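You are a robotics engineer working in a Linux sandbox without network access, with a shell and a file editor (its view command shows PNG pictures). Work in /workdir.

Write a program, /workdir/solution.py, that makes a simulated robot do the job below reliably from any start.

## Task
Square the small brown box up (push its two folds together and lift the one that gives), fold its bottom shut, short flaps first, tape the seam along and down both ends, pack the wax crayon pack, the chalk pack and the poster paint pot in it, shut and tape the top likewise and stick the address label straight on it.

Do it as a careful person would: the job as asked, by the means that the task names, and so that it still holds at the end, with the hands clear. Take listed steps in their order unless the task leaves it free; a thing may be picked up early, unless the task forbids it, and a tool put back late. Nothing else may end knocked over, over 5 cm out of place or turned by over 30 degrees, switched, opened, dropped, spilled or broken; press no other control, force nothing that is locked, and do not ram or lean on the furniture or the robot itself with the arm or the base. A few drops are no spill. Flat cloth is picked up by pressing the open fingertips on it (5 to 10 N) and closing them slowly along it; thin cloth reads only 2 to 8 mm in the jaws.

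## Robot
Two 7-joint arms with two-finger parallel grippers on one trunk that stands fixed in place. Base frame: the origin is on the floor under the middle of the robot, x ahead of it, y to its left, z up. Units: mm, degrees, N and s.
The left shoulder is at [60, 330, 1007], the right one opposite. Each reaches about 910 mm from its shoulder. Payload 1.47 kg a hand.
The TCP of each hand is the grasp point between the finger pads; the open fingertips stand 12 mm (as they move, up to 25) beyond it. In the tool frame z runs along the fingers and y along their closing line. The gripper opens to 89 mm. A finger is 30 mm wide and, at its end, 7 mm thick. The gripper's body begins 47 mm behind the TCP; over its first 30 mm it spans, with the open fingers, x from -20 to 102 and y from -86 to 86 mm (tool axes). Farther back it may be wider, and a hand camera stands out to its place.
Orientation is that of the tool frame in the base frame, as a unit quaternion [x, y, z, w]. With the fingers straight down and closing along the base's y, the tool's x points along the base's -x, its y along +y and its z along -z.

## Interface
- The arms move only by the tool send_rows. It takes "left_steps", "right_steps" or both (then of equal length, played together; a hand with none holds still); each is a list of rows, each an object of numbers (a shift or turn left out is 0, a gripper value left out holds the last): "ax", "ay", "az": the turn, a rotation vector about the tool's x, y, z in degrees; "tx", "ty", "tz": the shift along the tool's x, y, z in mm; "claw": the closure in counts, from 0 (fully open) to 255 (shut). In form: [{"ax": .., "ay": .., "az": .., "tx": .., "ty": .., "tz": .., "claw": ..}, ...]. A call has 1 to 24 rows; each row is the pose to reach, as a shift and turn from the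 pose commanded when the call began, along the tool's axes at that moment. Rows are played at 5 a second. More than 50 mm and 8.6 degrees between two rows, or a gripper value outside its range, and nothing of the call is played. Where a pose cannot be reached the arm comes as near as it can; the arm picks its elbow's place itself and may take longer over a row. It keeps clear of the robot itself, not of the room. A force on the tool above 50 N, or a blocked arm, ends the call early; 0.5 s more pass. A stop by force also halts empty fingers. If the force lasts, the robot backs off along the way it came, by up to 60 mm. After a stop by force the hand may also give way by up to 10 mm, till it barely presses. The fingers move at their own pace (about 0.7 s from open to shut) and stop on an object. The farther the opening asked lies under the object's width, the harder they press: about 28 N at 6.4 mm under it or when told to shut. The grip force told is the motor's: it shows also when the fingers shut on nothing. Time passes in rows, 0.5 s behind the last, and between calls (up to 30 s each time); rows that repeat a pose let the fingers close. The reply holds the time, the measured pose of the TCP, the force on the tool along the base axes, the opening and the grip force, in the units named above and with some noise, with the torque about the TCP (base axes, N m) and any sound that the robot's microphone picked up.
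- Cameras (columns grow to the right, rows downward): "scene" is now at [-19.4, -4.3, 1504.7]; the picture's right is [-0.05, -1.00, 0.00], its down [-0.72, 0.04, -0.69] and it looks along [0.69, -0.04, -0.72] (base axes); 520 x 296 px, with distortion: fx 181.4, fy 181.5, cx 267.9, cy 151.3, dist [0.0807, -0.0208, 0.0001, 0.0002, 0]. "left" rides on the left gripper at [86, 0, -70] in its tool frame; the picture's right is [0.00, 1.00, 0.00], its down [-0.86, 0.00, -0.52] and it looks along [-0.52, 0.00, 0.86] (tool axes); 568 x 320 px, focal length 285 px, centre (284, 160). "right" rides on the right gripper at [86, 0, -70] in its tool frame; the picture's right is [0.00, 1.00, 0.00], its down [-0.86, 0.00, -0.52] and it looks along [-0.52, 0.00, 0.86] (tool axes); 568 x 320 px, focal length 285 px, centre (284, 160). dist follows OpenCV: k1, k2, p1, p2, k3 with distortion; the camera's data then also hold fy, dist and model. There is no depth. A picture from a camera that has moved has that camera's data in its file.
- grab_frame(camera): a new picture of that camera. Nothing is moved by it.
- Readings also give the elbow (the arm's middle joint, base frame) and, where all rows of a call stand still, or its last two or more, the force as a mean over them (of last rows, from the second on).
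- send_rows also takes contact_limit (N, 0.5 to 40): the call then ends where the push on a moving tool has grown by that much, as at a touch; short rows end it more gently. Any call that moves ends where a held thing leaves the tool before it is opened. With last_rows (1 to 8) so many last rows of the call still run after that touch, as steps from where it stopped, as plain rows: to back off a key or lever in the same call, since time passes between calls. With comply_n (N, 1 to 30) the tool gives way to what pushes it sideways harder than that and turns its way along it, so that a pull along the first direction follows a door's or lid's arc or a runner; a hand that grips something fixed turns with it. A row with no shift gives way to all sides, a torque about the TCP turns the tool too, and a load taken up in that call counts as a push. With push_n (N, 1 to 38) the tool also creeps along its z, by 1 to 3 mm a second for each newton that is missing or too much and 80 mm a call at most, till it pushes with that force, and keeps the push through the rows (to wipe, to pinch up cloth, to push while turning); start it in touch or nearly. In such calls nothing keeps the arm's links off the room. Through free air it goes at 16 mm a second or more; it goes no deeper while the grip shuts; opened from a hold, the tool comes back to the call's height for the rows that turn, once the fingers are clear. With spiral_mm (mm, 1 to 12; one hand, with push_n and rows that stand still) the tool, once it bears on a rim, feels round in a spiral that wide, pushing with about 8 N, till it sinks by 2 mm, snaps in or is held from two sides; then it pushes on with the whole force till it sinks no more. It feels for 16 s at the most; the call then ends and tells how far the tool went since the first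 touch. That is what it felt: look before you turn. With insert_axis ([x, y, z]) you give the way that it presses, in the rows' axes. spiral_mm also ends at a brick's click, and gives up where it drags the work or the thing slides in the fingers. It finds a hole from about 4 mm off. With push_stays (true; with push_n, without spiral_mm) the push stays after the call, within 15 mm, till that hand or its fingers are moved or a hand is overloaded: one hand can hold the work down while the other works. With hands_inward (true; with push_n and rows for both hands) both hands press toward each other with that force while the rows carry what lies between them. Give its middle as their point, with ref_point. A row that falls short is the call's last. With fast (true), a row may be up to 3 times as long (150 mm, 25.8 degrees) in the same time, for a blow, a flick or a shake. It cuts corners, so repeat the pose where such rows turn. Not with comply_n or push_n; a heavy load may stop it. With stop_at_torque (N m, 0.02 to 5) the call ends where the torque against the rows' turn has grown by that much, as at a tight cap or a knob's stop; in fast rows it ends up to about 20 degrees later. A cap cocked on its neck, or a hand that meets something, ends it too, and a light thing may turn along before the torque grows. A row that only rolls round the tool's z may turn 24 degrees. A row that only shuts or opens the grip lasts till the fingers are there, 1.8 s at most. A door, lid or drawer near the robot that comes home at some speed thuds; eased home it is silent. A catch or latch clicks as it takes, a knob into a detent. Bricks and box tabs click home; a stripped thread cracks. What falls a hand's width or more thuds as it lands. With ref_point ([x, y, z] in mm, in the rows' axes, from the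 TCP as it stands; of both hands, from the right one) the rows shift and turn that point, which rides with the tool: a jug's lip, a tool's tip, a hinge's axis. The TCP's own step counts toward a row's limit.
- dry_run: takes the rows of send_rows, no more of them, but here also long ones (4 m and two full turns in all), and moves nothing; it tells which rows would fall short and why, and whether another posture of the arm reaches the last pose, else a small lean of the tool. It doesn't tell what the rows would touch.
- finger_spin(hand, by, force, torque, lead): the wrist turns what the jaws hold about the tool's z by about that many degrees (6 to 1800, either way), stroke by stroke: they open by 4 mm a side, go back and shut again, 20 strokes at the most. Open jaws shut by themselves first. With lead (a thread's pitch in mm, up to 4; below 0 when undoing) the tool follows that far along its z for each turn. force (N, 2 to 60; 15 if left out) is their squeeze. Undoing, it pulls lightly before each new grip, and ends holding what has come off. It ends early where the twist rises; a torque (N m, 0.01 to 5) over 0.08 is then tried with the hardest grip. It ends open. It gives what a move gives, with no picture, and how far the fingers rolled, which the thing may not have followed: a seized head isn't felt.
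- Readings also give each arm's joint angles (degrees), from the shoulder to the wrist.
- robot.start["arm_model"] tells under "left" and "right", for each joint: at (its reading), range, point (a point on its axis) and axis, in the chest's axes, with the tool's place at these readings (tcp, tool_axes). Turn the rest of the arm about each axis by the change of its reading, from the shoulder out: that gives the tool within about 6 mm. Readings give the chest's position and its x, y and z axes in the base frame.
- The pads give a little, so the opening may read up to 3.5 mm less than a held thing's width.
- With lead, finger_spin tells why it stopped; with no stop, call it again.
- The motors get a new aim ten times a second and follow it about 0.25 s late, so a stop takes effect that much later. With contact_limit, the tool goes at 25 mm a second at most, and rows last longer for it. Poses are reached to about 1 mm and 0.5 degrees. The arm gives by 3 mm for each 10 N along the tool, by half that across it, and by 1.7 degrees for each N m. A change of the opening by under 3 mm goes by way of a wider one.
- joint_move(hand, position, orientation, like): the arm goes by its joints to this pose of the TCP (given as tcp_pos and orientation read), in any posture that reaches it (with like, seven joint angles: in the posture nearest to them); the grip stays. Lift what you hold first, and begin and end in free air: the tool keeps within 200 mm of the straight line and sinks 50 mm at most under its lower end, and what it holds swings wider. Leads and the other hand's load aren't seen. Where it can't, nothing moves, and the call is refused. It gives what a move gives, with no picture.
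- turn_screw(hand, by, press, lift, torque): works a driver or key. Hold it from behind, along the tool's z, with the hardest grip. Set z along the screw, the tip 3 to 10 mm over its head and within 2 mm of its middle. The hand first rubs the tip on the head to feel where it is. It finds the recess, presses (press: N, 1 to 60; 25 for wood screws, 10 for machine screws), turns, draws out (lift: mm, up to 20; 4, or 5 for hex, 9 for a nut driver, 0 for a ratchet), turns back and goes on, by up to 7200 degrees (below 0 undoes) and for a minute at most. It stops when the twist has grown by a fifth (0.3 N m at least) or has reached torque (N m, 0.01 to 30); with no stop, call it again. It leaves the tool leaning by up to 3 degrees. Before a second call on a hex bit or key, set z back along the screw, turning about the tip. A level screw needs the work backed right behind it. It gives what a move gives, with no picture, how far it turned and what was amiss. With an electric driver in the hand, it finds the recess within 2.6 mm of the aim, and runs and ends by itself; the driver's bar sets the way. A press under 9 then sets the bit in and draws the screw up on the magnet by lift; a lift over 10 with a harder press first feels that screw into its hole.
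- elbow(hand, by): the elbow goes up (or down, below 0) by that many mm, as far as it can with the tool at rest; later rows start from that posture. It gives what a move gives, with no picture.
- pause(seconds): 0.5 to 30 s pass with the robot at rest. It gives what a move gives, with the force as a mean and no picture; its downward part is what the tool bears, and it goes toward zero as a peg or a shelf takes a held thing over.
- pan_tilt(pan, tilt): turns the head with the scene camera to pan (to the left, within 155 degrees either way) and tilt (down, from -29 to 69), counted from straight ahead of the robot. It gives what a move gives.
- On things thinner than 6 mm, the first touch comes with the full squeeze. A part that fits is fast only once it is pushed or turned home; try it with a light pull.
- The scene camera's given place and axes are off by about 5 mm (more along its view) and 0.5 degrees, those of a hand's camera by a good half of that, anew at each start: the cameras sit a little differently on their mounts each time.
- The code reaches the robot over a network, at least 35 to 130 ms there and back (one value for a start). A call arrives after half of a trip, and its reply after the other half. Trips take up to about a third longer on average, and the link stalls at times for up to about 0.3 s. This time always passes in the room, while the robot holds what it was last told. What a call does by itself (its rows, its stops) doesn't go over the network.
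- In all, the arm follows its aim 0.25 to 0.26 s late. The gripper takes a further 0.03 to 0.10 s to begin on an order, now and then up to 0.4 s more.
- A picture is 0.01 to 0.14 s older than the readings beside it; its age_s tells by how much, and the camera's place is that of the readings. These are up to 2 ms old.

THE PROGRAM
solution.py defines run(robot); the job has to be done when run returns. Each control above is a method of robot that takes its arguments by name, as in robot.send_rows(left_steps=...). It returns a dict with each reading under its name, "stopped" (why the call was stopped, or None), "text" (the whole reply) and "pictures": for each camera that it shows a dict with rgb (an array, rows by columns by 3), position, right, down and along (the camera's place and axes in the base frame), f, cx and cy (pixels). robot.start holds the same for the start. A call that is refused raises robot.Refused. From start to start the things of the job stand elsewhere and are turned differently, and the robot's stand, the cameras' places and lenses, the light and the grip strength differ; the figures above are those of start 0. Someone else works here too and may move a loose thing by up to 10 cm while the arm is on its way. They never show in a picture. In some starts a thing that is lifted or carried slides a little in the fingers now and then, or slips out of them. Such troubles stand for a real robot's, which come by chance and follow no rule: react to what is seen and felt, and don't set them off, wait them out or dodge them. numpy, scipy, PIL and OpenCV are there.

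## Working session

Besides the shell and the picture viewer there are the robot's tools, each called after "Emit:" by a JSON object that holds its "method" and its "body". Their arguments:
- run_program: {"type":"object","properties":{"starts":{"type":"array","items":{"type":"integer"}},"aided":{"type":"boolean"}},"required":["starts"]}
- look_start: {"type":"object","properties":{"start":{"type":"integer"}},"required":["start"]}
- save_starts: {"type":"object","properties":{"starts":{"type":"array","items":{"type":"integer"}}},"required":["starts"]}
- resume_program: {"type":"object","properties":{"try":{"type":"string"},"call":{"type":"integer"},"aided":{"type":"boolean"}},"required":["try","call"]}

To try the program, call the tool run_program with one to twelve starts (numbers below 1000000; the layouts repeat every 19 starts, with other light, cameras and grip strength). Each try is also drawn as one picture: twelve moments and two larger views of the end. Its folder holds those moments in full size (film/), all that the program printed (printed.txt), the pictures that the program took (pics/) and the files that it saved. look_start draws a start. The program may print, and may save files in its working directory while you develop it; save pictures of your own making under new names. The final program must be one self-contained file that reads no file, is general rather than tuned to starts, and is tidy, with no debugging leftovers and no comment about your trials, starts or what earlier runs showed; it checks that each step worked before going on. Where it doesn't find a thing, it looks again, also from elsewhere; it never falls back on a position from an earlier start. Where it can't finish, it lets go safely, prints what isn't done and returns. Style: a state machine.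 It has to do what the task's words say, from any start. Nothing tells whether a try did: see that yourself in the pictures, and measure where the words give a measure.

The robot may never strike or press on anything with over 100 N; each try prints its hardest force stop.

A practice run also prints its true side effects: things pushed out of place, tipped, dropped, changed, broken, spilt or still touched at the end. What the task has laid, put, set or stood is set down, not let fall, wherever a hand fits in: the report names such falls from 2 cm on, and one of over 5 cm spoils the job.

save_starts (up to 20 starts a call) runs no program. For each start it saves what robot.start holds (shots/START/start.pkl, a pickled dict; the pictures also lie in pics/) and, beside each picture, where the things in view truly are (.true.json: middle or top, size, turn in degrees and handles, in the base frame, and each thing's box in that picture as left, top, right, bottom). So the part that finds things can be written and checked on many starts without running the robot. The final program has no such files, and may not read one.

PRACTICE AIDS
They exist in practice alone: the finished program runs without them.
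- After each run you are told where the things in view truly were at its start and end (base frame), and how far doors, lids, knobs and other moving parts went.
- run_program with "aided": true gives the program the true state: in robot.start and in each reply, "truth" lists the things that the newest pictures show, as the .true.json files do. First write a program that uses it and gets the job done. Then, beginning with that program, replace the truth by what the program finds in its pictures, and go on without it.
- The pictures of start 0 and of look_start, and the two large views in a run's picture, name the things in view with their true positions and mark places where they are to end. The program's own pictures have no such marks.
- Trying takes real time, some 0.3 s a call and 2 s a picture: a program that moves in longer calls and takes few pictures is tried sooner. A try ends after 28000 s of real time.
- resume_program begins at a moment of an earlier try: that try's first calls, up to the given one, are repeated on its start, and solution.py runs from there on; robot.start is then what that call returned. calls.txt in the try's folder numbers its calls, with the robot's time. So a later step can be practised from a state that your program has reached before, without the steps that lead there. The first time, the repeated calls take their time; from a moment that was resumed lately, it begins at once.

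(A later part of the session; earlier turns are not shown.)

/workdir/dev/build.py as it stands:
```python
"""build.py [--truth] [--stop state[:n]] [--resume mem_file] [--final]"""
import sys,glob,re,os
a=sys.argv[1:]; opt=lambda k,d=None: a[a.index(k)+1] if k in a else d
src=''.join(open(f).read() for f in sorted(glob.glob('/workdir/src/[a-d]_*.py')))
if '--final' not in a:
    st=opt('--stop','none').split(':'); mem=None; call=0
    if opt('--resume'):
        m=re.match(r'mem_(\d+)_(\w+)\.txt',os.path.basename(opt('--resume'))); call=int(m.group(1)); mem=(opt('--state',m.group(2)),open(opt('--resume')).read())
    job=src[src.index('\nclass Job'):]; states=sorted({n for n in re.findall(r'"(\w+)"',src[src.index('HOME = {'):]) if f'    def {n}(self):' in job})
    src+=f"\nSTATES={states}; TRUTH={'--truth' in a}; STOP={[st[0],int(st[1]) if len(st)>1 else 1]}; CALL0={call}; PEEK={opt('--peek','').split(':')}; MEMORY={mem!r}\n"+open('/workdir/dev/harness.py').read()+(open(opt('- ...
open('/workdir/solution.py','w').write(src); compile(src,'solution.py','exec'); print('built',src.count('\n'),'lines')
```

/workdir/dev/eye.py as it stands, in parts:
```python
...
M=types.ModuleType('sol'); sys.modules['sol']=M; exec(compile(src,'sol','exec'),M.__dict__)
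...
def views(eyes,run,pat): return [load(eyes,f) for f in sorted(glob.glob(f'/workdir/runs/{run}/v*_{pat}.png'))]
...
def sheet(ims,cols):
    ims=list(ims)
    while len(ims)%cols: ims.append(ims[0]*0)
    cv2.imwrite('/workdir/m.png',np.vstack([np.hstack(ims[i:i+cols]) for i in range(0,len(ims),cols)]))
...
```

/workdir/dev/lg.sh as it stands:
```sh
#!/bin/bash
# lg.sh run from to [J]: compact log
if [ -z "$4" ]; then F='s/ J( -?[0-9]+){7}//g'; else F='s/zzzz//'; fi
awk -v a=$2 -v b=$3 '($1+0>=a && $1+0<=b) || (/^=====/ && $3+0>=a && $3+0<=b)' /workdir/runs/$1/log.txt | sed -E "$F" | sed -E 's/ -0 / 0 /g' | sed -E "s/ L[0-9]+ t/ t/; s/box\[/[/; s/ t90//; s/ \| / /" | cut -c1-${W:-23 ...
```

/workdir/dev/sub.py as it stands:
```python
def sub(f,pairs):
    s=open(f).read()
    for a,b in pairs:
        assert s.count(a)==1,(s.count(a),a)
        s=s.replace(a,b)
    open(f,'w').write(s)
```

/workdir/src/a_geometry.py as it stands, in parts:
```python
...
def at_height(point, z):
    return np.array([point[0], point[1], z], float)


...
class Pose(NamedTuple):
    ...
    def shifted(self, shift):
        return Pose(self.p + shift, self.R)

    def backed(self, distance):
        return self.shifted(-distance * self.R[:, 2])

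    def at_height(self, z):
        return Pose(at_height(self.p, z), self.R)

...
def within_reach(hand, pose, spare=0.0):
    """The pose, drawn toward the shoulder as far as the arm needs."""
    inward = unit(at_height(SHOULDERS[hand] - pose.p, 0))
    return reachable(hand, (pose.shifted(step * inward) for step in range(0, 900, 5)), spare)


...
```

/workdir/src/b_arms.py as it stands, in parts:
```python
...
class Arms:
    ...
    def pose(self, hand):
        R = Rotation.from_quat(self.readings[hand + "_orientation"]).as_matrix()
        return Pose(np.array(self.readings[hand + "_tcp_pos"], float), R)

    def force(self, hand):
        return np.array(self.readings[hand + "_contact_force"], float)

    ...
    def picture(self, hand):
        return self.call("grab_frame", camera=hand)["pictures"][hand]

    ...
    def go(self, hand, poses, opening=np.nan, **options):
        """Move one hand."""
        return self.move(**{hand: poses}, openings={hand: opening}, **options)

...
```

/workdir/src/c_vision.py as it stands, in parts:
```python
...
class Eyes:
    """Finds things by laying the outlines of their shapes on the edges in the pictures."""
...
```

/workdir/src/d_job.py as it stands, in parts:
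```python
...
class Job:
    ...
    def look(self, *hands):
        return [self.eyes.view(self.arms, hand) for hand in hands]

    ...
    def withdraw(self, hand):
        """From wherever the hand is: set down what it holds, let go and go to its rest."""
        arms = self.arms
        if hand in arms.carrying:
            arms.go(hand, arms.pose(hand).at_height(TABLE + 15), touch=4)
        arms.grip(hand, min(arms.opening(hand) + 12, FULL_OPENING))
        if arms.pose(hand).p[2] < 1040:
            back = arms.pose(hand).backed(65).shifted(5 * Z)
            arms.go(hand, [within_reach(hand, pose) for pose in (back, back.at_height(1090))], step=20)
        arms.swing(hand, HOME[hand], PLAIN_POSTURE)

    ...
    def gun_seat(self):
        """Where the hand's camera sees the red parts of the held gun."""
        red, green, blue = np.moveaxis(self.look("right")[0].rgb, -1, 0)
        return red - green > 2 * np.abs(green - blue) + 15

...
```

Emit:
{"method": "run_program", "body": {"starts": [106,108,109,110,112,115,118,123], "aided": true}}

```text
start 106: the program ran to its end; ended at 463 s after 224 calls; force stops 0; side effects: none; picture: runs/066_start106/film.png
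truly, at the start (base frame, mm): small brown box middle [630.0, -286.0, 734.0], turned -90.0 degrees; wax crayon pack middle [596.0, -10.0, 741.0], turned -16.0 degrees; small brown box inside top [585.0, -286.0, 810.0], turned -90.0 degrees; chalk pack middle [814.0, 188.0, 748.0], turned 86.0 degrees; poster paint pot middle [598.0, 110.0, 758.0], turned 116.0 degrees; address label middle [784.0, 43.0, 805.0], turned -103.0 degrees; small brown box front bottom flap middle [541.0, -286.0, 734.0], turned to 0.0 degrees (shut 90.0, open 0.0); small brown box left bottom flap middle [545.0, -251.0, 740.0], turned to 0.0 degrees (shut 90.0, open 0.0); small brown box back bottom flap middle [541.0, -436.0, 743.0], turned to 0.0 degrees (shut 90.0, open 0.0); small brown box left wall middle [630.0, -251.0, 740.0], turned to 2.0 degrees (shut 90.0, open 0.0); small brown box back wall middle [630.0, -436.0, 743.0], turned to 178.0 degrees (shut 90.0, open 0.0); label feeder middle [785.0, 43.0, 767.0], turned -103.0 degrees; small brown box left top flap middle [715.0, -251.0, 740.0], turned to 0.0 degrees (shut 90.0, open 0.0); small brown box front top flap middle [719.0, -286.0, 734.0], turned to 0.0 degrees (shut 90.0, open 0.0); small brown box back top flap middle [719.0, -436.0, 743.0], turned to 0.0 degrees (shut 90.0, open 0.0)
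truly, at the end (base frame, mm): small brown box middle [550.0, -291.0, 858.0], turned -36.0 degrees; wax crayon pack middle [596.0, -10.0, 741.0], turned -16.0 degrees; small brown box inside top [595.0, -229.0, 903.0], turned -36.0 degrees; chalk pack middle [814.0, 188.0, 748.0], turned 86.0 degrees; poster paint pot middle [598.0, 110.0, 758.0], turned 116.0 degrees; address label middle [784.0, 43.0, 805.0], turned -103.0 degrees; small brown box front bottom flap middle [567.0, -267.0, 933.0], turned to 51.9 degrees (shut 90.0, open 0.0); small brown box right bottom flap middle [654.0, -273.0, 907.0], turned to 87.1 degrees (shut 90.0, open 0.0); small brown box left bottom flap middle [536.0, -185.0, 907.0], turned to 87.1 degrees (shut 90.0, open 0.0); small brown box back bottom flap middle [623.0, -191.0, 933.0], turned to 51.9 degrees (shut 90.0, open 0.0); small brown box right wall middle [685.0, -295.0, 858.0], turned to 89.9 degrees (shut 90.0, open 0.0); small brown box front top flap middle [550.0, -290.0, 770.0], turned to 1.4 degrees (shut 90.0, open 0.0); small brown box left wall middle [505.0, -163.0, 858.0], turned to 89.9 degrees (shut 90.0, open 0.0); red tape gun middle [651.0, -592.0, 759.0], turned 7.0 degrees; small yellow t-shirt middle [731.0, 510.0, 737.0]; small brown box right top flap middle [685.0, -295.0, 774.0], turned to 0.0 degrees (shut 90.0, open 0.0)
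truly, parts that move: small brown box front bottom flap turns from 90 (shut) to 0 (open) degrees: 0 at the start, 0 to 90.3 on the way, 51.9 at the end; small brown box left bottom flap turns from 90 (shut) to 0 (open) degrees: 0 at the start, 0 to 98 on the way, 87.1 at the end; small brown box back bottom flap turns from 90 (shut) to 0 (open) degrees: 0 at the start, -2 to 90.3 on the way, 51.9 at the end; small brown box left wall turns from 90 (shut) to 0 (open) degrees: 2 at the start, 2 to 132.7 on the way, 89.9 at the end; small brown box back wall turns from 90 (shut) to 0 (open) degrees: 178 at the start, 47.3 to 178 on the way, 90.1 at the end; small brown box left top flap turns from 90 (shut) to 0 (open) degrees: 0 at the start, 0 to 0.9 on the way, 0.9 at the end; small brown box front top flap turns from 90 (shut) to 0 (open) degrees: 0 at the start, 0 to 2.4 on the way, 1.4 at the end; small brown box back top flap turns from 90 (shut) to 0 (open) degrees: 0 at the start, -0.9 to 1.9 on the way, 0.9 at the end
@116 take_gun: the gun slid in the fingers
@139 take_gun: the gun slid in the fingers
@162 take_gun: the gun slid in the fingers
@185 take_gun: the gun slid in the fingers
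@208 take_gun: the gun slid in the fingers
Not done: shut and tape the bottom; pack the wax crayon pack; pack the chalk pack; pack the poster paint pot; shut and tape the top; stick the label on
END None 224

start 108: the program ran to its end; ended at 474 s after 225 calls; force stops 0; side effects: none; picture: runs/066_start108/film.png
truly, at the start (base frame, mm): small brown box middle [660.0, -202.0, 734.0], turned -88.0 degrees; wax crayon pack middle [671.0, -2.0, 741.0], turned 104.0 degrees; small brown box inside top [615.0, -203.0, 810.0], turned -88.0 degrees; chalk pack middle [711.0, 86.0, 748.0], turned -102.0 degrees; poster paint pot middle [874.0, 241.0, 758.0], turned -100.0 degrees; address label middle [845.0, 47.0, 805.0], turned -102.0 degrees; small brown box back bottom flap middle [577.0, -355.0, 743.0], turned to 0.0 degrees (shut 90.0, open 0.0); small brown box front bottom flap middle [571.0, -205.0, 734.0], turned to 0.0 degrees (shut 90.0, open 0.0); small brown box left bottom flap middle [574.0, -170.0, 740.0], turned to 0.0 degrees (shut 90.0, open 0.0); small brown box back wall middle [666.0, -351.0, 743.0], turned to 178.0 degrees (shut 90.0, open 0.0); small brown box left wall middle [659.0, -167.0, 740.0], turned to 2.0 degrees (shut 90.0, open 0.0); small brown box back top flap middle [755.0, -348.0, 743.0], turned to 0.0 degrees (shut 90.0, open 0.0); small brown box front top flap middle [749.0, -198.0, 734.0], turned to 0.0 degrees (shut 90.0, open 0.0); small brown box left top flap middle [743.0, -163.0, 740.0], turned to 0.0 degrees (shut 90.0, open 0.0); red tape gun middle [731.0, -536.0, 759.0], turned 9.0 degrees; label feeder middle [846.0, 46.0, 767.0], turned -102.0 degrees
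truly, at the end (base frame, mm): small brown box middle [579.0, -253.0, 858.0], turned -44.0 degrees; wax crayon pack middle [671.0, -2.0, 741.0], turned 104.0 degrees; small brown box inside top [633.0, -197.0, 903.0], turned -44.0 degrees; chalk pack middle [711.0, 86.0, 748.0], turned -102.0 degrees; poster paint pot middle [874.0, 241.0, 758.0], turned -100.0 degrees; address label middle [845.0, 47.0, 805.0], turned -102.0 degrees; small brown box front bottom flap middle [600.0, -231.0, 933.0], turned to 51.8 degrees (shut 90.0, open 0.0); small brown box right bottom flap middle [686.0, -248.0, 907.0], turned to 87.2 degrees (shut 90.0, open 0.0); small brown box right wall middle [714.0, -275.0, 858.0], turned to 89.7 degrees (shut 90.0, open 0.0); small brown box left bottom flap middle [580.0, -146.0, 907.0], turned to 87.2 degrees (shut 90.0, open 0.0); small brown box back bottom flap middle [665.0, -164.0, 933.0], turned to 52.0 degrees (shut 90.0, open 0.0); small brown box front top flap middle [579.0, -253.0, 770.0], turned to -0.3 degrees (shut 90.0, open 0.0); red tape gun middle [683.0, -519.0, 759.0], turned 9.0 degrees; small brown box left wall middle [552.0, -120.0, 858.0], turned to 89.7 degrees (shut 90.0, open 0.0); small brown box right top flap middle [713.0, -275.0, 774.0], turned to 0.0 degrees (shut 90.0, open 0.0); small yellow t-shirt middle [781.0, 560.0, 737.0]
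truly, parts that move: small brown box back bottom flap turns from 90 (shut) to 0 (open) degrees: 0 at the start, -2 to 90.3 on the way, 52 at the end; small brown box front bottom flap turns from 90 (shut) to 0 (open) degrees: 0 at the start, 0 to 90.3 on the way, 51.8 at the end; small brown box left bottom flap turns from 90 (shut) to 0 (open) degrees: 0 at the start, 0 to 96.3 on the way, 87.2 at the end; small brown box back wall turns from 90 (shut) to 0 (open) degrees: 178 at the start, 48 to 178 on the way, 90.3 at the end; small brown box left wall turns from 90 (shut) to 0 (open) degrees: 2 at the start, 2 to 132 on the way, 89.7 at the end; small brown box back top flap turns from 90 (shut) to 0 (open) degrees: 0 at the start, -0.6 to 1.8 on the way, 1 at the end; small brown box front top flap turns from 90 (shut) to 0 (open) degrees: 0 at the start, -1.1 to 1.2 on the way, -0.3 at the end; small brown box left top flap turns from 90 (shut) to 0 (open) degrees: 0 at the start, 0 to 1.3 on the way, 1.3 at the end
@117 take_gun: the gun slid in the fingers
@140 take_gun: the gun slid in the fingers
@163 take_gun: the gun slid in the fingers
@186 take_gun: the gun slid in the fingers
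@209 take_gun: the gun slid in the fingers
Not done: shut and tape the bottom; pack the wax crayon pack; pack the chalk pack; pack the poster paint pot; shut and tape the top; stick the label on
END None 225

start 109: the program ran to its end; ended at 470 s after 233 calls; force stops 0; side effects: none; picture: runs/066_start109/film.png
truly, at the start (base frame, mm): wax crayon pack middle [569.0, -52.0, 741.0], turned 108.0 degrees; small brown box inside top [564.0, -268.0, 810.0], turned -81.0 degrees; chalk pack middle [553.0, 38.0, 748.0], turned 103.0 degrees; poster paint pot middle [732.0, 137.0, 758.0], turned 39.0 degrees; address label middle [711.0, -1.0, 805.0], turned -94.0 degrees; small yellow t-shirt middle [731.0, 510.0, 737.0]; small brown box left bottom flap middle [518.0, -240.0, 740.0], turned to 0.0 degrees (shut 90.0, open 0.0); small brown box front bottom flap middle [520.0, -275.0, 734.0], turned to 0.0 degrees (shut 90.0, open 0.0); small brown box back bottom flap middle [545.0, -423.0, 743.0], turned to 0.0 degrees (shut 90.0, open 0.0); small brown box left wall middle [602.0, -226.0, 740.0], turned to 2.0 degrees (shut 90.0, open 0.0); folded yellow t-shirt middle [721.0, 867.0, 761.0], turned -89.0 degrees; folded yellow t-shirt middle [720.0, 870.0, 740.0], turned -91.0 degrees; small brown box back wall middle [632.0, -409.0, 743.0], turned to 178.0 degrees (shut 90.0, open 0.0)
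truly, at the end (base frame, mm): small brown box middle [549.0, -294.0, 858.0], turned -42.0 degrees; wax crayon pack middle [569.0, -51.0, 741.0], turned 108.0 degrees; small brown box inside top [601.0, -237.0, 903.0], turned -42.0 degrees; chalk pack middle [553.0, 38.0, 748.0], turned 103.0 degrees; poster paint pot middle [732.0, 137.0, 758.0], turned 39.0 degrees; address label middle [712.0, -1.0, 805.0], turned -94.0 degrees; small brown box front bottom flap middle [569.0, -272.0, 933.0], turned to 52.0 degrees (shut 90.0, open 0.0); small brown box right bottom flap middle [655.0, -287.0, 907.0], turned to 87.1 degrees (shut 90.0, open 0.0); small brown box left bottom flap middle [546.0, -188.0, 907.0], turned to 87.1 degrees (shut 90.0, open 0.0); small brown box right wall middle [684.0, -312.0, 858.0], turned to 89.9 degrees (shut 90.0, open 0.0); small brown box back bottom flap middle [632.0, -203.0, 933.0], turned to 52.0 degrees (shut 90.0, open 0.0); small brown box front top flap middle [549.0, -295.0, 770.0], turned to -0.5 degrees (shut 90.0, open 0.0); small brown box left wall middle [518.0, -162.0, 858.0], turned to 89.9 degrees (shut 90.0, open 0.0); red tape gun middle [657.0, -589.0, 759.0], turned 0.0 degrees; small yellow t-shirt middle [731.0, 510.0, 737.0]; small brown box right top flap middle [684.0, -312.0, 774.0], turned to 0.0 degrees (shut 90.0, open 0.0)
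truly, parts that move: small brown box left bottom flap turns from 90 (shut) to 0 (open) degrees: 0 at the start, 0 to 98.1 on the way, 87.1 at the end; small brown box front bottom flap turns from 90 (shut) to 0 (open) degrees: 0 at the start, 0 to 90.3 on the way, 52 at the end; small brown box back bottom flap turns from 90 (shut) to 0 (open) degrees: 0 at the start, -1.9 to 90.3 on the way, 52 at the end; small brown box left wall turns from 90 (shut) to 0 (open) degrees: 2 at the start, 2 to 132.1 on the way, 89.9 at the end; small brown box back wall turns from 90 (shut) to 0 (open) degrees: 178 at the start, 47.9 to 178 on the way, 90.1 at the end; small brown box back top flap turns from 90 (shut) to 0 (open) degrees: 0 at the start, -0.6 to 3.3 on the way, 1.4 at the end; small brown box front top flap turns from 90 (shut) to 0 (open) degrees: 0 at the start, -1.2 to 2.5 on the way, -0.5 at the end; small brown box left top flap turns from 90 (shut) to 0 (open) degrees: 0 at the start, 0 to 1.1 on the way, 1.1 at the end
@125 take_gun: the gun slid in the fingers
@148 take_gun: the gun slid in the fingers
@171 take_gun: the gun slid in the fingers
@194 take_gun: the gun slid in the fingers
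@217 take_gun: the gun slid in the fingers
Not done: shut and tape the bottom; pack the wax crayon pack; pack the chalk pack; pack the poster paint pot; shut and tape the top; stick the label on
END None 233

start 110: the program ran to its end; ended at 458 s after 224 calls; force stops 0; side effects: none; picture: runs/066_start110/film.png
truly, at the start (base frame, mm): small brown box middle [661.0, -113.0, 734.0], turned -86.0 degrees; wax crayon pack middle [584.0, 280.0, 741.0], turned -85.0 degrees; small brown box inside top [616.0, -116.0, 810.0], turned -86.0 degrees; chalk pack middle [609.0, 134.0, 748.0], turned 157.0 degrees; poster paint pot middle [708.0, 299.0, 758.0], turned -108.0 degrees; address label middle [796.0, 143.0, 805.0], turned -79.0 degrees; small brown box left bottom flap middle [574.0, -83.0, 740.0], turned to 0.0 degrees (shut 90.0, open 0.0); small brown box front bottom flap middle [572.0, -119.0, 734.0], turned to 0.0 degrees (shut 90.0, open 0.0); small brown box back bottom flap middle [582.0, -268.0, 743.0], turned to 0.0 degrees (shut 90.0, open 0.0); small brown box left wall middle [659.0, -78.0, 740.0], turned to 2.0 degrees (shut 90.0, open 0.0); small brown box back wall middle [671.0, -262.0, 743.0], turned to 178.0 degrees (shut 90.0, open 0.0); small brown box left top flap middle [743.0, -72.0, 740.0], turned to 0.0 degrees (shut 90.0, open 0.0); small brown box front top flap middle [750.0, -107.0, 734.0], turned to 0.0 degrees (shut 90.0, open 0.0); small brown box back top flap middle [759.0, -257.0, 743.0], turned to 0.0 degrees (shut 90.0, open 0.0); label feeder middle [797.0, 144.0, 767.0], turned -79.0 degrees
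truly, at the end (base frame, mm): small brown box middle [564.0, -224.0, 858.0], turned -33.0 degrees; wax crayon pack middle [584.0, 280.0, 741.0], turned -85.0 degrees; small brown box inside top [606.0, -159.0, 903.0], turned -33.0 degrees; chalk pack middle [609.0, 134.0, 748.0], turned 157.0 degrees; poster paint pot middle [708.0, 299.0, 758.0], turned -108.0 degrees; address label middle [796.0, 143.0, 805.0], turned -79.0 degrees; small brown box front bottom flap middle [580.0, -198.0, 933.0], turned to 52.0 degrees (shut 90.0, open 0.0); small brown box right bottom flap middle [667.0, -200.0, 907.0], turned to 87.1 degrees (shut 90.0, open 0.0); small brown box left bottom flap middle [544.0, -119.0, 907.0], turned to 87.1 degrees (shut 90.0, open 0.0); small brown box right wall middle [699.0, -220.0, 858.0], turned to 89.9 degrees (shut 90.0, open 0.0); small brown box front top flap middle [563.0, -224.0, 770.0], turned to -0.7 degrees (shut 90.0, open 0.0); red tape gun middle [702.0, -437.0, 759.0], turned 14.0 degrees; small brown box back bottom flap middle [631.0, -120.0, 933.0], turned to 51.9 degrees (shut 90.0, open 0.0); label feeder middle [797.0, 144.0, 767.0], turned -79.0 degrees; small brown box left wall middle [512.0, -98.0, 858.0], turned to 89.9 degrees (shut 90.0, open 0.0); small brown box right top flap middle [699.0, -221.0, 774.0], turned to 0.0 degrees (shut 90.0, open 0.0)
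truly, parts that move: small brown box left bottom flap turns from 90 (shut) to 0 (open) degrees: 0 at the start, 0 to 97.8 on the way, 87.1 at the end; small brown box front bottom flap turns from 90 (shut) to 0 (open) degrees: 0 at the start, 0 to 90.3 on the way, 52 at the end; small brown box back bottom flap turns from 90 (shut) to 0 (open) degrees: 0 at the start, -2 to 90.3 on the way, 51.9 at the end; small brown box left wall turns from 90 (shut) to 0 (open) degrees: 2 at the start, 2 to 132.1 on the way, 89.9 at the end; small brown box back wall turns from 90 (shut) to 0 (open) degrees: 178 at the start, 47.9 to 178 on the way, 90.1 at the end; small brown box left top flap turns from 90 (shut) to 0 (open) degrees: 0 at the start, 0 to 0.8 on the way, 0.8 at the end; small brown box front top flap turns from 90 (shut) to 0 (open) degrees: 0 at the start, -1 to 1.2 on the way, -0.7 at the end; small brown box back top flap turns from 90 (shut) to 0 (open) degrees: 0 at the start, 0 to 1.8 on the way, 0.4 at the end
@116 take_gun: the gun slid in the fingers
@139 take_gun: the gun slid in the fingers
@162 take_gun: the gun slid in the fingers
@185 take_gun: the gun slid in the fingers
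@208 take_gun: the gun slid in the fingers
Not done: shut and tape the bottom; pack the wax crayon pack; pack the chalk pack; pack the poster paint pot; shut and tape the top; stick the label on
END None 224

start 112: the program ran to its end; ended at 467 s after 225 calls; force stops 0; side effects: none; picture: runs/066_start112/film.png
truly, at the start (base frame, mm): small brown box middle [617.0, -324.0, 734.0], turned -89.0 degrees; wax crayon pack middle [626.0, -103.0, 741.0], turned -88.0 degrees; small brown box inside top [572.0, -325.0, 810.0], turned -89.0 degrees; chalk pack middle [595.0, -4.0, 748.0], turned 179.0 degrees; poster paint pot middle [692.0, 190.0, 758.0], turned -85.0 degrees; address label middle [842.0, -54.0, 805.0], turned -101.0 degrees; small brown box left bottom flap middle [531.0, -291.0, 740.0], turned to 0.0 degrees (shut 90.0, open 0.0); small brown box front bottom flap middle [528.0, -326.0, 734.0], turned to 0.0 degrees (shut 90.0, open 0.0); small brown box left wall middle [616.0, -289.0, 740.0], turned to 2.0 degrees (shut 90.0, open 0.0); small brown box back bottom flap middle [531.0, -476.0, 743.0], turned to 0.0 degrees (shut 90.0, open 0.0)
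truly, at the end (base frame, mm): small brown box middle [542.0, -324.0, 858.0], turned -40.0 degrees; wax crayon pack middle [626.0, -103.0, 741.0], turned -88.0 degrees; small brown box inside top [591.0, -265.0, 903.0], turned -40.0 degrees; chalk pack middle [595.0, -4.0, 748.0], turned 179.0 degrees; poster paint pot middle [692.0, 190.0, 758.0], turned -85.0 degrees; address label middle [842.0, -54.0, 805.0], turned -101.0 degrees; small brown box front bottom flap middle [561.0, -301.0, 933.0], turned to 51.9 degrees (shut 90.0, open 0.0); small brown box right bottom flap middle [648.0, -313.0, 907.0], turned to 87.1 degrees (shut 90.0, open 0.0); small brown box left bottom flap middle [535.0, -218.0, 907.0], turned to 87.1 degrees (shut 90.0, open 0.0); small brown box back bottom flap middle [621.0, -229.0, 933.0], turned to 51.9 degrees (shut 90.0, open 0.0); small brown box right wall middle [677.0, -337.0, 858.0], turned to 89.9 degrees (shut 90.0, open 0.0); small brown box front top flap middle [542.0, -325.0, 770.0], turned to -0.6 degrees (shut 90.0, open 0.0); small brown box left wall middle [505.0, -194.0, 858.0], turned to 89.9 degrees (shut 90.0, open 0.0); small yellow t-shirt middle [731.0, 460.0, 737.0]; small brown box back wall middle [640.0, -206.0, 858.0], turned to 90.1 degrees (shut 90.0, open 0.0); small brown box right top flap middle [677.0, -337.0, 774.0], turned to 0.0 degrees (shut 90.0, open 0.0)
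truly, parts that move: small brown box left bottom flap turns from 90 (shut) to 0 (open) degrees: 0 at the start, 0 to 97.6 on the way, 87.1 at the end; small brown box front bottom flap turns from 90 (shut) to 0 (open) degrees: 0 at the start, -1.5 to 90.3 on the way, 51.9 at the end; small brown box left wall turns from 90 (shut) to 0 (open) degrees: 2 at the start, 2 to 132.4 on the way, 89.9 at the end; small brown box back bottom flap turns from 90 (shut) to 0 (open) degrees: 0 at the start, -2 to 90.3 on the way, 51.9 at the end; small brown box back wall turns from 90 (shut) to 0 (open) degrees: 178 at the start, 47.6 to 178 on the way, 90.1 at the end; small brown box back top flap turns from 90 (shut) to 0 (open) degrees: 0 at the start, -0.1 to 1.5 on the way, 1.3 at the end; small brown box front top flap turns from 90 (shut) to 0 (open) degrees: 0 at the start, -0.6 to 1.6 on the way, -0.6 at the end; small brown box left top flap turns from 90 (shut) to 0 (open) degrees: 0 at the start, 0 to 1.3 on the way, 1.3 at the end
@117 take_gun: the gun slid in the fingers
@140 take_gun: the gun slid in the fingers
@163 take_gun: the gun slid in the fingers
@186 take_gun: the gun slid in the fingers
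@209 take_gun: the gun slid in the fingers
Not done: shut and tape the bottom; pack the wax crayon pack; pack the chalk pack; pack the poster paint pot; shut and tape the top; stick the label on
END None 225

start 115: the program ran to its end; ended at 470 s after 227 calls; force stops 0; side effects: none; picture: runs/066_start115/film.png
truly, at the start (base frame, mm): small brown box middle [656.0, -293.0, 734.0], turned -93.0 degrees; wax crayon pack middle [592.0, -68.0, 741.0], turned 75.0 degrees; small brown box inside top [612.0, -290.0, 810.0], turned -93.0 degrees; chalk pack middle [578.0, 50.0, 748.0], turned -8.0 degrees; poster paint pot middle [554.0, 138.0, 758.0], turned -7.0 degrees; address label middle [806.0, -21.0, 805.0], turned -72.0 degrees; small brown box back bottom flap middle [560.0, -438.0, 743.0], turned to 0.0 degrees (shut 90.0, open 0.0); small brown box front bottom flap middle [568.0, -288.0, 734.0], turned to 0.0 degrees (shut 90.0, open 0.0); small brown box left bottom flap middle [574.0, -253.0, 740.0], turned to 0.0 degrees (shut 90.0, open 0.0); label feeder middle [807.0, -21.0, 767.0], turned -72.0 degrees; small brown box back wall middle [648.0, -443.0, 743.0], turned to 178.0 degrees (shut 90.0, open 0.0); small brown box left wall middle [658.0, -258.0, 740.0], turned to 2.0 degrees (shut 90.0, open 0.0)
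truly, at the end (base frame, mm): small brown box middle [544.0, -283.0, 858.0], turned -43.0 degrees; wax crayon pack middle [592.0, -68.0, 741.0], turned 75.0 degrees; small brown box inside top [597.0, -227.0, 903.0], turned -43.0 degrees; chalk pack middle [578.0, 50.0, 748.0], turned -8.0 degrees; poster paint pot middle [554.0, 138.0, 758.0], turned -7.0 degrees; address label middle [806.0, -21.0, 805.0], turned -72.0 degrees; small brown box front bottom flap middle [565.0, -262.0, 933.0], turned to 51.9 degrees (shut 90.0, open 0.0); small brown box right bottom flap middle [651.0, -278.0, 907.0], turned to 87.1 degrees (shut 90.0, open 0.0); small brown box right wall middle [679.0, -304.0, 858.0], turned to 89.9 degrees (shut 90.0, open 0.0); small brown box left bottom flap middle [543.0, -177.0, 907.0], turned to 87.1 degrees (shut 90.0, open 0.0); small brown box back bottom flap middle [629.0, -193.0, 933.0], turned to 51.9 degrees (shut 90.0, open 0.0); small brown box front top flap middle [544.0, -283.0, 770.0], turned to 0.2 degrees (shut 90.0, open 0.0); small yellow t-shirt middle [731.0, 460.0, 737.0]; small brown box left wall middle [515.0, -151.0, 858.0], turned to 89.9 degrees (shut 90.0, open 0.0); red tape gun middle [639.0, -629.0, 759.0], turned 11.0 degrees; small brown box right top flap middle [678.0, -304.0, 774.0], turned to 0.0 degrees (shut 90.0, open 0.0)
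truly, parts that move: small brown box back bottom flap turns from 90 (shut) to 0 (open) degrees: 0 at the start, -2 to 90.3 on the way, 51.9 at the end; small brown box front bottom flap turns from 90 (shut) to 0 (open) degrees: 0 at the start, 0 to 90.3 on the way, 51.9 at the end; small brown box left bottom flap turns from 90 (shut) to 0 (open) degrees: 0 at the start, 0 to 97.3 on the way, 87.1 at the end; small brown box back wall turns from 90 (shut) to 0 (open) degrees: 178 at the start, 48.3 to 178 on the way, 90.1 at the end; small brown box left wall turns from 90 (shut) to 0 (open) degrees: 2 at the start, 2 to 131.7 on the way, 89.9 at the end; small brown box back top flap turns from 90 (shut) to 0 (open) degrees: 0 at the start, 0 to 2.5 on the way, 1.3 at the end; small brown box front top flap turns from 90 (shut) to 0 (open) degrees: 0 at the start, -0.4 to 2.2 on the way, 0.2 at the end; small brown box left top flap turns from 90 (shut) to 0 (open) degrees: 0 at the start, 0 to 0.8 on the way, 0.8 at the end
@119 take_gun: the gun slid in the fingers
@142 take_gun: the gun slid in the fingers
@165 take_gun: the gun slid in the fingers
@188 take_gun: the gun slid in the fingers
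@211 take_gun: the gun slid in the fingers
Not done: shut and tape the bottom; pack the wax crayon pack; pack the chalk pack; pack the poster paint pot; shut and tape the top; stick the label on
END None 227

start 118: the program ran to its end; ended at 484 s after 235 calls; force stops 0; side effects: none; picture: runs/066_start118/film.png
truly, at the start (base frame, mm): wax crayon pack middle [555.0, 53.0, 741.0], turned 116.0 degrees; small brown box inside top [605.0, -298.0, 810.0], turned -59.0 degrees; chalk pack middle [743.0, 209.0, 748.0], turned -41.0 degrees; poster paint pot middle [639.0, -38.0, 758.0], turned -5.0 degrees; address label middle [685.0, 70.0, 805.0], turned -91.0 degrees; small brown box left bottom flap middle [553.0, -289.0, 740.0], turned to 0.0 degrees (shut 90.0, open 0.0); small brown box front bottom flap middle [568.0, -321.0, 734.0], turned to 0.0 degrees (shut 90.0, open 0.0); small brown box left wall middle [626.0, -245.0, 740.0], turned to 2.0 degrees (shut 90.0, open 0.0); small brown box back bottom flap middle [645.0, -450.0, 743.0], turned to 0.0 degrees (shut 90.0, open 0.0); small brown box left top flap middle [698.0, -201.0, 740.0], turned to 0.0 degrees (shut 90.0, open 0.0); small brown box back wall middle [721.0, -404.0, 743.0], turned to 178.0 degrees (shut 90.0, open 0.0); small brown box front top flap middle [720.0, -229.0, 734.0], turned to 0.0 degrees (shut 90.0, open 0.0); small brown box back top flap middle [797.0, -358.0, 743.0], turned to 0.0 degrees (shut 90.0, open 0.0); small yellow t-shirt middle [731.0, 510.0, 737.0]; folded yellow t-shirt middle [721.0, 867.0, 761.0], turned -89.0 degrees; red tape gun middle [706.0, -617.0, 759.0], turned 0.0 degrees
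truly, at the end (base frame, mm): small brown box middle [558.0, -284.0, 858.0], turned -33.0 degrees; wax crayon pack middle [555.0, 53.0, 741.0], turned 116.0 degrees; small brown box inside top [600.0, -220.0, 903.0], turned -33.0 degrees; chalk pack middle [743.0, 209.0, 748.0], turned -41.0 degrees; poster paint pot middle [639.0, -38.0, 758.0], turned -5.0 degrees; address label middle [685.0, 70.0, 805.0], turned -91.0 degrees; small brown box front bottom flap middle [574.0, -259.0, 933.0], turned to 52.0 degrees (shut 90.0, open 0.0); small brown box right bottom flap middle [662.0, -259.0, 907.0], turned to 87.2 degrees (shut 90.0, open 0.0); small brown box left bottom flap middle [538.0, -180.0, 907.0], turned to 87.2 degrees (shut 90.0, open 0.0); small brown box back bottom flap middle [625.0, -180.0, 933.0], turned to 51.9 degrees (shut 90.0, open 0.0); small brown box right wall middle [694.0, -280.0, 858.0], turned to 89.8 degrees (shut 90.0, open 0.0); small brown box front top flap middle [558.0, -284.0, 770.0], turned to -0.3 degrees (shut 90.0, open 0.0); small brown box left wall middle [506.0, -159.0, 858.0], turned to 89.8 degrees (shut 90.0, open 0.0); red tape gun middle [657.0, -593.0, 759.0], turned 0.0 degrees; small yellow t-shirt middle [731.0, 510.0, 737.0]; label feeder middle [686.0, 70.0, 767.0], turned -91.0 degrees
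truly, parts that move: small brown box left bottom flap turns from 90 (shut) to 0 (open) degrees: 0 at the start, -0.9 to 98.7 on the way, 87.2 at the end; small brown box front bottom flap turns from 90 (shut) to 0 (open) degrees: 0 at the start, -0.3 to 90.3 on the way, 52 at the end; small brown box left wall turns from 90 (shut) to 0 (open) degrees: 2 at the start, 2 to 132.3 on the way, 89.8 at the end; small brown box back bottom flap turns from 90 (shut) to 0 (open) degrees: 0 at the start, -2 to 90.3 on the way, 51.9 at the end; small brown box left top flap turns from 90 (shut) to 0 (open) degrees: 0 at the start, 0 to 0.8 on the way, 0.8 at the end; small brown box back wall turns from 90 (shut) to 0 (open) degrees: 178 at the start, 47.7 to 178 on the way, 90.2 at the end; small brown box front top flap turns from 90 (shut) to 0 (open) degrees: 0 at the start, -0.6 to 2.4 on the way, -0.3 at the end; small brown box back top flap turns from 90 (shut) to 0 (open) degrees: 0 at the start, -0.2 to 2.2 on the way, 1.2 at the end
@127 take_gun: the gun slid in the fingers
@150 take_gun: the gun slid in the fingers
@173 take_gun: the gun slid in the fingers
@196 take_gun: the gun slid in the fingers
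@219 take_gun: the gun slid in the fingers
Not done: shut and tape the bottom; pack the wax crayon pack; pack the chalk pack; pack the poster paint pot; shut and tape the top; stick the label on
END None 235

start 123: the program ran to its end; ended at 487 s after 237 calls; force stops 0; side effects: none; picture: runs/066_start123/film.png
truly, at the start (base frame, mm): small brown box middle [643.0, -295.0, 734.0], turned -103.0 degrees; wax crayon pack middle [599.0, -77.0, 741.0], turned -131.0 degrees; small brown box inside top [599.0, -285.0, 810.0], turned -103.0 degrees; chalk pack middle [576.0, 17.0, 748.0], turned -90.0 degrees; poster paint pot middle [671.0, 133.0, 758.0], turned 75.0 degrees; address label middle [847.0, -72.0, 805.0], turned -122.0 degrees; small brown box front bottom flap middle [556.0, -275.0, 734.0], turned to 0.0 degrees (shut 90.0, open 0.0); small brown box left bottom flap middle [568.0, -242.0, 740.0], turned to 0.0 degrees (shut 90.0, open 0.0); small brown box back bottom flap middle [522.0, -421.0, 743.0], turned to 0.0 degrees (shut 90.0, open 0.0); small brown box left wall middle [651.0, -261.0, 740.0], turned to 2.0 degrees (shut 90.0, open 0.0); small brown box back wall middle [608.0, -441.0, 743.0], turned to 178.0 degrees (shut 90.0, open 0.0); small brown box left top flap middle [734.0, -281.0, 740.0], turned to 0.0 degrees (shut 90.0, open 0.0); small brown box front top flap middle [729.0, -316.0, 734.0], turned to 0.0 degrees (shut 90.0, open 0.0); small brown box back top flap middle [695.0, -462.0, 743.0], turned to 0.0 degrees (shut 90.0, open 0.0)
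truly, at the end (base frame, mm): small brown box middle [555.0, -308.0, 858.0], turned -41.0 degrees; wax crayon pack middle [599.0, -77.0, 741.0], turned -131.0 degrees; small brown box inside top [605.0, -250.0, 903.0], turned -41.0 degrees; chalk pack middle [576.0, 17.0, 748.0], turned -90.0 degrees; poster paint pot middle [671.0, 133.0, 758.0], turned 75.0 degrees; address label middle [847.0, -72.0, 805.0], turned -122.0 degrees; small brown box front bottom flap middle [575.0, -285.0, 933.0], turned to 51.9 degrees (shut 90.0, open 0.0); small brown box right bottom flap middle [661.0, -298.0, 907.0], turned to 87.2 degrees (shut 90.0, open 0.0); small brown box left bottom flap middle [549.0, -202.0, 907.0], turned to 87.2 degrees (shut 90.0, open 0.0); small brown box back bottom flap middle [636.0, -215.0, 933.0], turned to 52.0 degrees (shut 90.0, open 0.0); small brown box right wall middle [690.0, -323.0, 858.0], turned to 89.8 degrees (shut 90.0, open 0.0); small brown box front top flap middle [555.0, -308.0, 770.0], turned to -0.1 degrees (shut 90.0, open 0.0); small brown box left wall middle [521.0, -177.0, 858.0], turned to 89.8 degrees (shut 90.0, open 0.0); small yellow t-shirt middle [731.0, 460.0, 737.0]; red tape gun middle [659.0, -597.0, 760.0], turned 21.0 degrees; small brown box back wall middle [656.0, -192.0, 858.0], turned to 90.2 degrees (shut 90.0, open 0.0)
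truly, parts that move: small brown box front bottom flap turns from 90 (shut) to 0 (open) degrees: 0 at the start, 0 to 90.3 on the way, 51.9 at the end; small brown box left bottom flap turns from 90 (shut) to 0 (open) degrees: 0 at the start, 0 to 98.8 on the way, 87.2 at the end; small brown box back bottom flap turns from 90 (shut) to 0 (open) degrees: 0 at the start, -2 to 90.3 on the way, 52 at the end; small brown box left wall turns from 90 (shut) to 0 (open) degrees: 2 at the start, 2 to 133 on the way, 89.8 at the end; small brown box back wall turns from 90 (shut) to 0 (open) degrees: 178 at the start, 47 to 178 on the way, 90.2 at the end; small brown box left top flap turns from 90 (shut) to 0 (open) degrees: 0 at the start, 0 to 2.9 on the way, 1.2 at the end; small brown box front top flap turns from 90 (shut) to 0 (open) degrees: 0 at the start, -0.7 to 2 on the way, -0.1 at the end; small brown box back top flap turns from 90 (shut) to 0 (open) degrees: 0 at the start, -0.9 to 1.2 on the way, 1.2 at the end
@128 take_gun: the gun slid in the fingers
@151 take_gun: the gun slid in the fingers
@174 take_gun: the gun slid in the fingers
@197 take_gun: the gun slid in the fingers
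@220 take_gun: the gun slid in the fingers
Not done: shut and tape the bottom; pack the wax crayon pack; pack the chalk pack; pack the poster paint pot; shut and tape the top; stick the label on
END None 237
```

```bash
cd /workdir && cat > dev/t4.py <<'E'
from eye import *
e=M.Eyes(); ims=[]
for run,ns in (('066_start106',(113,116)),('064_start97',(116,119))):
    V=[v for v in views(e,run,'take_gun_r') if int(v.file.split('/v')[-1][:3]) in ns]
    m=[(x[...,0]-x[...,1]>2*abs(x[...,1]-x[...,2])+15) for x in (v.rgb for v in V)]
    print([x.sum() for x in m],(m[0]^m[1]).sum())
    ims+=[np.uint8(np.nan_to_num(v.rgb[:,:,::-1])) for v in V]+[np.uint8(np.dstack([m[0],m[1],m[1]])*255)]
sheet([cv2.resize(i,None,fx=.7,fy=.7) for i in ims],3)
E
ls runs/066_start106/v1[01]*.png | sed 's/.*\///' | tr '\n' ' '; dev/py dev/t4.py
```

```text
v107_take_gun_r.png v109_take_gun_r.png v113_take_gun_r.png v116_take_gun_r.png v117_take_gun_l.png v118_take_gun_r.png [np.int64(87442), np.int64(72503)] 16207
[np.int64(83799), np.int64(68162)] 16781
```

View /workdir/m.png

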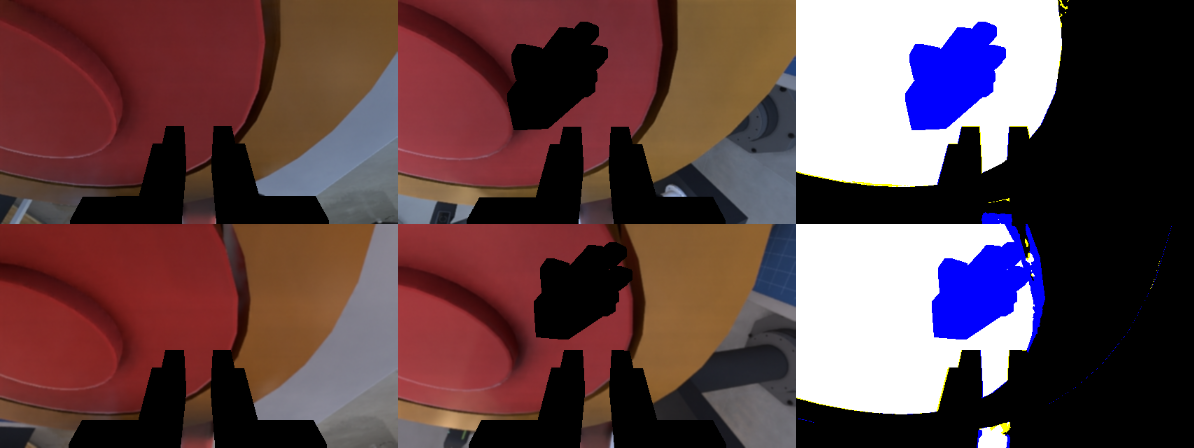

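```bash
cd /workdir && dev/py - <<'E'
import sys; sys.path.insert(0,'dev')
from sub import sub
sub('src/d_job.py',[('np.moveaxis(self.look("right")[0].rgb, -1, 0)','cv2.split(cv2.blur(np.float32(self.arms.picture("right")["rgb"]), (3, 3)))')])
E
W=110 dev/lg.sh 066_start108 88 98; W=110 dev/lg.sh 066_start108 217 226; ls runs/066_start112/mem_*
```

```text
88 t221 |l 575 -154 960 F 1 0 0 w50 |(r F 1 2 10) [603 -277 858] y-39 bb=78 fb=80 lb=89 rb=89 rw=90
89 t223 |l 576 -154 943 F 0 0 2 w50 |(r F -1 -1 8) [603 -277 858] y-39 bb=82 fb=83 lb=89 rb=89 rw=90
90 t225 |l 576 -155 935 F -3 5 20 w52 |(r F -2 -1 10) [603 -277 858] y-39 bb=90 fb=90 lb=90 rb=90 rw=90
91 t226 |r 650 -222 987 F 0 0 0 w44 |(l F -3 3 20) [602 -278 858] y-39 bb=90 fb=90 lb=90 rb=90 rw=90
===== check_flaps 91
92 t230 |r 572 -306 1121 F 0 1 -1 w89 |(l F -4 4 21) [602 -279 858] y-39 bb=90 fb=90 lb=90 rb=90 rw=90
93 LOOK v093_check_flaps_r [602 -279 858] y-39 bb=90 fb=90 lb=90 rb=90 rw=90
93 SEE box sup 0.92 648 -216 732 a50.5 shear 1.0 flaps 90 90 90 90 err 3.4 1.2 -0.5 1.0 cpu 0.2
===== take_gun 93
94 t233 |r 579 -470 1060 F 0 0 0 w89 |(l F -4 4 21) [602 -279 858] y-39 rw=90
95 t236 |r 579 -469 1060 F -1 0 1 w89 |(l F -3 4 20) [602 -279 858] y-39 rw=90
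96 t240 |r 710 -560 975 F 0 0 0 w89 |(l F -2 3 20) [602 -279 858] y-39 rw=90
97 LOOK v097_take_gun_r [602 -279 858] y-39 rw=90
97 SEE tape gun sup 0.97 735 -545 759 a9.0  err -0.6 -0.3 -0.0 cpu 0.0
98 t242 |r 698 -559 870 F -1 0 0 w89 |(l F -3 4 21) [602 -279 858] y-39 rw=90
217 t457 |r 580 -469 1061 F 0 0 0 w44 |(l F -1 1 21) [602 -280 858] y-39 rw=90
===== check_flaps 217
218 t461 |r 578 -305 1122 F 1 0 0 w89 |(l F 0 1 21) [602 -280 858] y-39 bb=90 fb=90 lb=90 rb=90 rw=90
219 LOOK v219_check_flaps_r [602 -280 858] y-39 bb=90 fb=90 lb=90 rb=90 rw=90
219 SEE box sup 0.91 650 -217 732 a50.6 shear 0.9 flaps 90 90 90 90 err 2.7 2.0 -0.4 1.0 cpu 0.2
===== give_up 219
220 t462 |r 577 -305 1122 F 0 0 0 w89 |(l F 0 1 21) [602 -280 858] y-39 bb=90 fb=90 lb=90 rb=90 rw=90
221 t466 |r 480 -470 1069 F -1 1 0 w89 |(l F -1 1 20) [602 -280 858] y-39 bb=90 fb=90 lb=90 rb=90 rw=90
222 t467 |l 575 -157 932 F 0 0 17 w64 [600 -277 860] y-39 t89 bb=90 fb=90 lb=90 rb=90 rw=90
223 t469 |l 540 -118 963 F 0 -0 0 w63 [579 -252 858] y-44 bb=54 fb=52 lb=87 rb=87 rw=90 STOP stopped in row 6 
224 t471 |l 536 -120 1089 F 0 -0 0 w63 [579 -253 858] y-44 bb=52 fb=52 lb=87 rb=87 rw=90
225 t474 |l 590 330 1060 F 0 0 1 w62 [579 -253 858] y-44 bb=52 fb=52 lb=87 rb=87 rw=90
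runs/066_start112/mem_000_survey.txt
runs/066_start112/mem_023_face_box.txt
runs/066_start112/mem_026_square_up.txt
runs/066_start112/mem_042_stand_up.txt
runs/066_start112/mem_058_fold_short_flaps.txt
runs/066_start112/mem_074_fold_long_flaps.txt
runs/066_start112/mem_085_hold_flaps.txt
runs/066_start112/mem_091_check_flaps.txt
runs/066_start112/mem_093_take_gun.txt
runs/066_start112/mem_102_lay_gun.txt
runs/066_start112/mem_106_take_gun.txt
runs/066_start112/mem_119_lay_gun.txt
runs/066_start112/mem_119_mind_gun.txt
runs/066_start112/mem_125_check_flaps.txt
runs/066_start112/mem_127_take_gun.txt
runs/066_start112/mem_142_lay_gun.txt
runs/066_start112/mem_142_mind_gun.txt
runs/066_start112/mem_148_check_flaps.txt
runs/066_start112/mem_150_take_gun.txt
runs/066_start112/mem_165_lay_gun.txt
runs/066_start112/mem_165_mind_gun.txt
runs/066_start112/mem_171_check_flaps.txt
runs/066_start112/mem_173_take_gun.txt
runs/066_start112/mem_188_lay_gun.txt
runs/066_start112/mem_188_mind_gun.txt
runs/066_start112/mem_194_check_flaps.txt
runs/066_start112/mem_196_take_gun.txt
runs/066_start112/mem_211_lay_gun.txt
runs/066_start112/mem_211_mind_gun.txt
runs/066_start112/mem_217_check_flaps.txt
runs/066_start112/mem_219_give_up.txt
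```

```bash
cd /workdir && dev/py - <<'E'
import sys; sys.path.insert(0,'dev')
from sub import sub
sub('src/d_job.py',[('''            back = arms.pose(hand).backed(65).shifted(5 * Z)
            arms.go(hand, [within_reach(hand, pose) for pose in (back, back.at_height(1090))], step=20)
''','''            eased = arms.pose(hand).shifted(np.clip(1.5 * arms.force(hand), -30, 30) + 2 * Z)
            way = (eased, eased.backed(65), eased.backed(65).at_height(1090))
            arms.go(hand, [within_reach(hand, pose, -10) for pose in way], step=20)
''')])
E
dev/py dev/build.py --resume runs/066_start112/mem_106_take_gun.txt
```

```text
built 1843 lines
```

Emit:
{"method": "resume_program", "body": {"try": "066_start112", "call": 106, "aided": true}}

```text
start 112: the program ran to its end; ended at 1534 s after 740 calls; force stops 0; side effects: none; picture: runs/067_start112/film.png
truly, at the start (base frame, mm): small brown box middle [617.0, -324.0, 734.0], turned -89.0 degrees; wax crayon pack middle [626.0, -103.0, 741.0], turned -88.0 degrees; small brown box inside top [572.0, -325.0, 810.0], turned -89.0 degrees; chalk pack middle [595.0, -4.0, 748.0], turned 179.0 degrees; poster paint pot middle [692.0, 190.0, 758.0], turned -85.0 degrees; address label middle [842.0, -54.0, 805.0], turned -101.0 degrees; small brown box left bottom flap middle [531.0, -291.0, 740.0], turned to 0.0 degrees (shut 90.0, open 0.0); small brown box front bottom flap middle [528.0, -326.0, 734.0], turned to 0.0 degrees (shut 90.0, open 0.0); small brown box left wall middle [616.0, -289.0, 740.0], turned to 2.0 degrees (shut 90.0, open 0.0); small brown box back bottom flap middle [531.0, -476.0, 743.0], turned to 0.0 degrees (shut 90.0, open 0.0)
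truly, at the end (base frame, mm): small brown box middle [678.0, -227.0, 784.0], turned -37.0 degrees; wax crayon pack middle [626.0, -103.0, 741.0], turned -88.0 degrees; chalk pack middle [556.0, 0.0, 748.0], turned 90.0 degrees; poster paint pot middle [692.0, 190.0, 758.0], turned -85.0 degrees; address label middle [842.0, -54.0, 805.0], turned -101.0 degrees; small brown box back top flap middle [579.0, -352.0, 873.0], turned to -8.9 degrees (shut 90.0, open 0.0); small brown box left top flap middle [548.0, -225.0, 868.0], turned to 12.9 degrees (shut 90.0, open 0.0); small brown box back wall middle [583.0, -347.0, 784.0], turned to 88.9 degrees (shut 90.0, open 0.0); small brown box right top flap middle [720.0, -355.0, 869.0], turned to 0.0 degrees (shut 90.0, open 0.0); small yellow t-shirt middle [731.0, 460.0, 737.0]; small brown box front top flap middle [682.0, -221.0, 873.0], turned to -10.2 degrees (shut 90.0, open 0.0); small brown box left wall middle [542.0, -219.0, 784.0], turned to 91.1 degrees (shut 90.0, open 0.0); red tape gun middle [636.0, -627.0, 759.0], turned 10.0 degrees; small brown box right wall middle [720.0, -355.0, 784.0], turned to 91.1 degrees (shut 90.0, open 0.0); small brown box left bottom flap middle [572.0, -243.0, 738.0], turned to 89.8 degrees (shut 90.0, open 0.0); small brown box right bottom flap middle [690.0, -331.0, 738.0], turned to 89.8 degrees (shut 90.0, open 0.0)
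truly, parts that move: small brown box left bottom flap turns from 90 (shut) to 0 (open) degrees: 0 at the start, 0 to 97.6 on the way, 89.8 at the end; small brown box front bottom flap turns from 90 (shut) to 0 (open) degrees: 0 at the start, -1.5 to 90.3 on the way, 90.2 at the end; small brown box left wall turns from 90 (shut) to 0 (open) degrees: 2 at the start, 2 to 132.4 on the way, 91.1 at the end; small brown box back bottom flap turns from 90 (shut) to 0 (open) degrees: 0 at the start, -2 to 90.3 on the way, 90.1 at the end; small brown box back wall turns from 90 (shut) to 0 (open) degrees: 178 at the start, 47.6 to 178 on the way, 88.9 at the end; small brown box back top flap turns from 90 (shut) to 0 (open) degrees: 0 at the start, -24.4 to 3 on the way, -8.9 at the end; small brown box front top flap turns from 90 (shut) to 0 (open) degrees: 0 at the start, -27.2 to 2.5 on the way, -10.2 at the end; small brown box left top flap turns from 90 (shut) to 0 (open) degrees: 0 at the start, 0 to 35.1 on the way, 12.9 at the end
@573 fetch: the left hand lost its load
Not done: pack the wax crayon pack; pack the chalk pack; pack the poster paint pot; shut and tape the top; stick the label on
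END None 845
```

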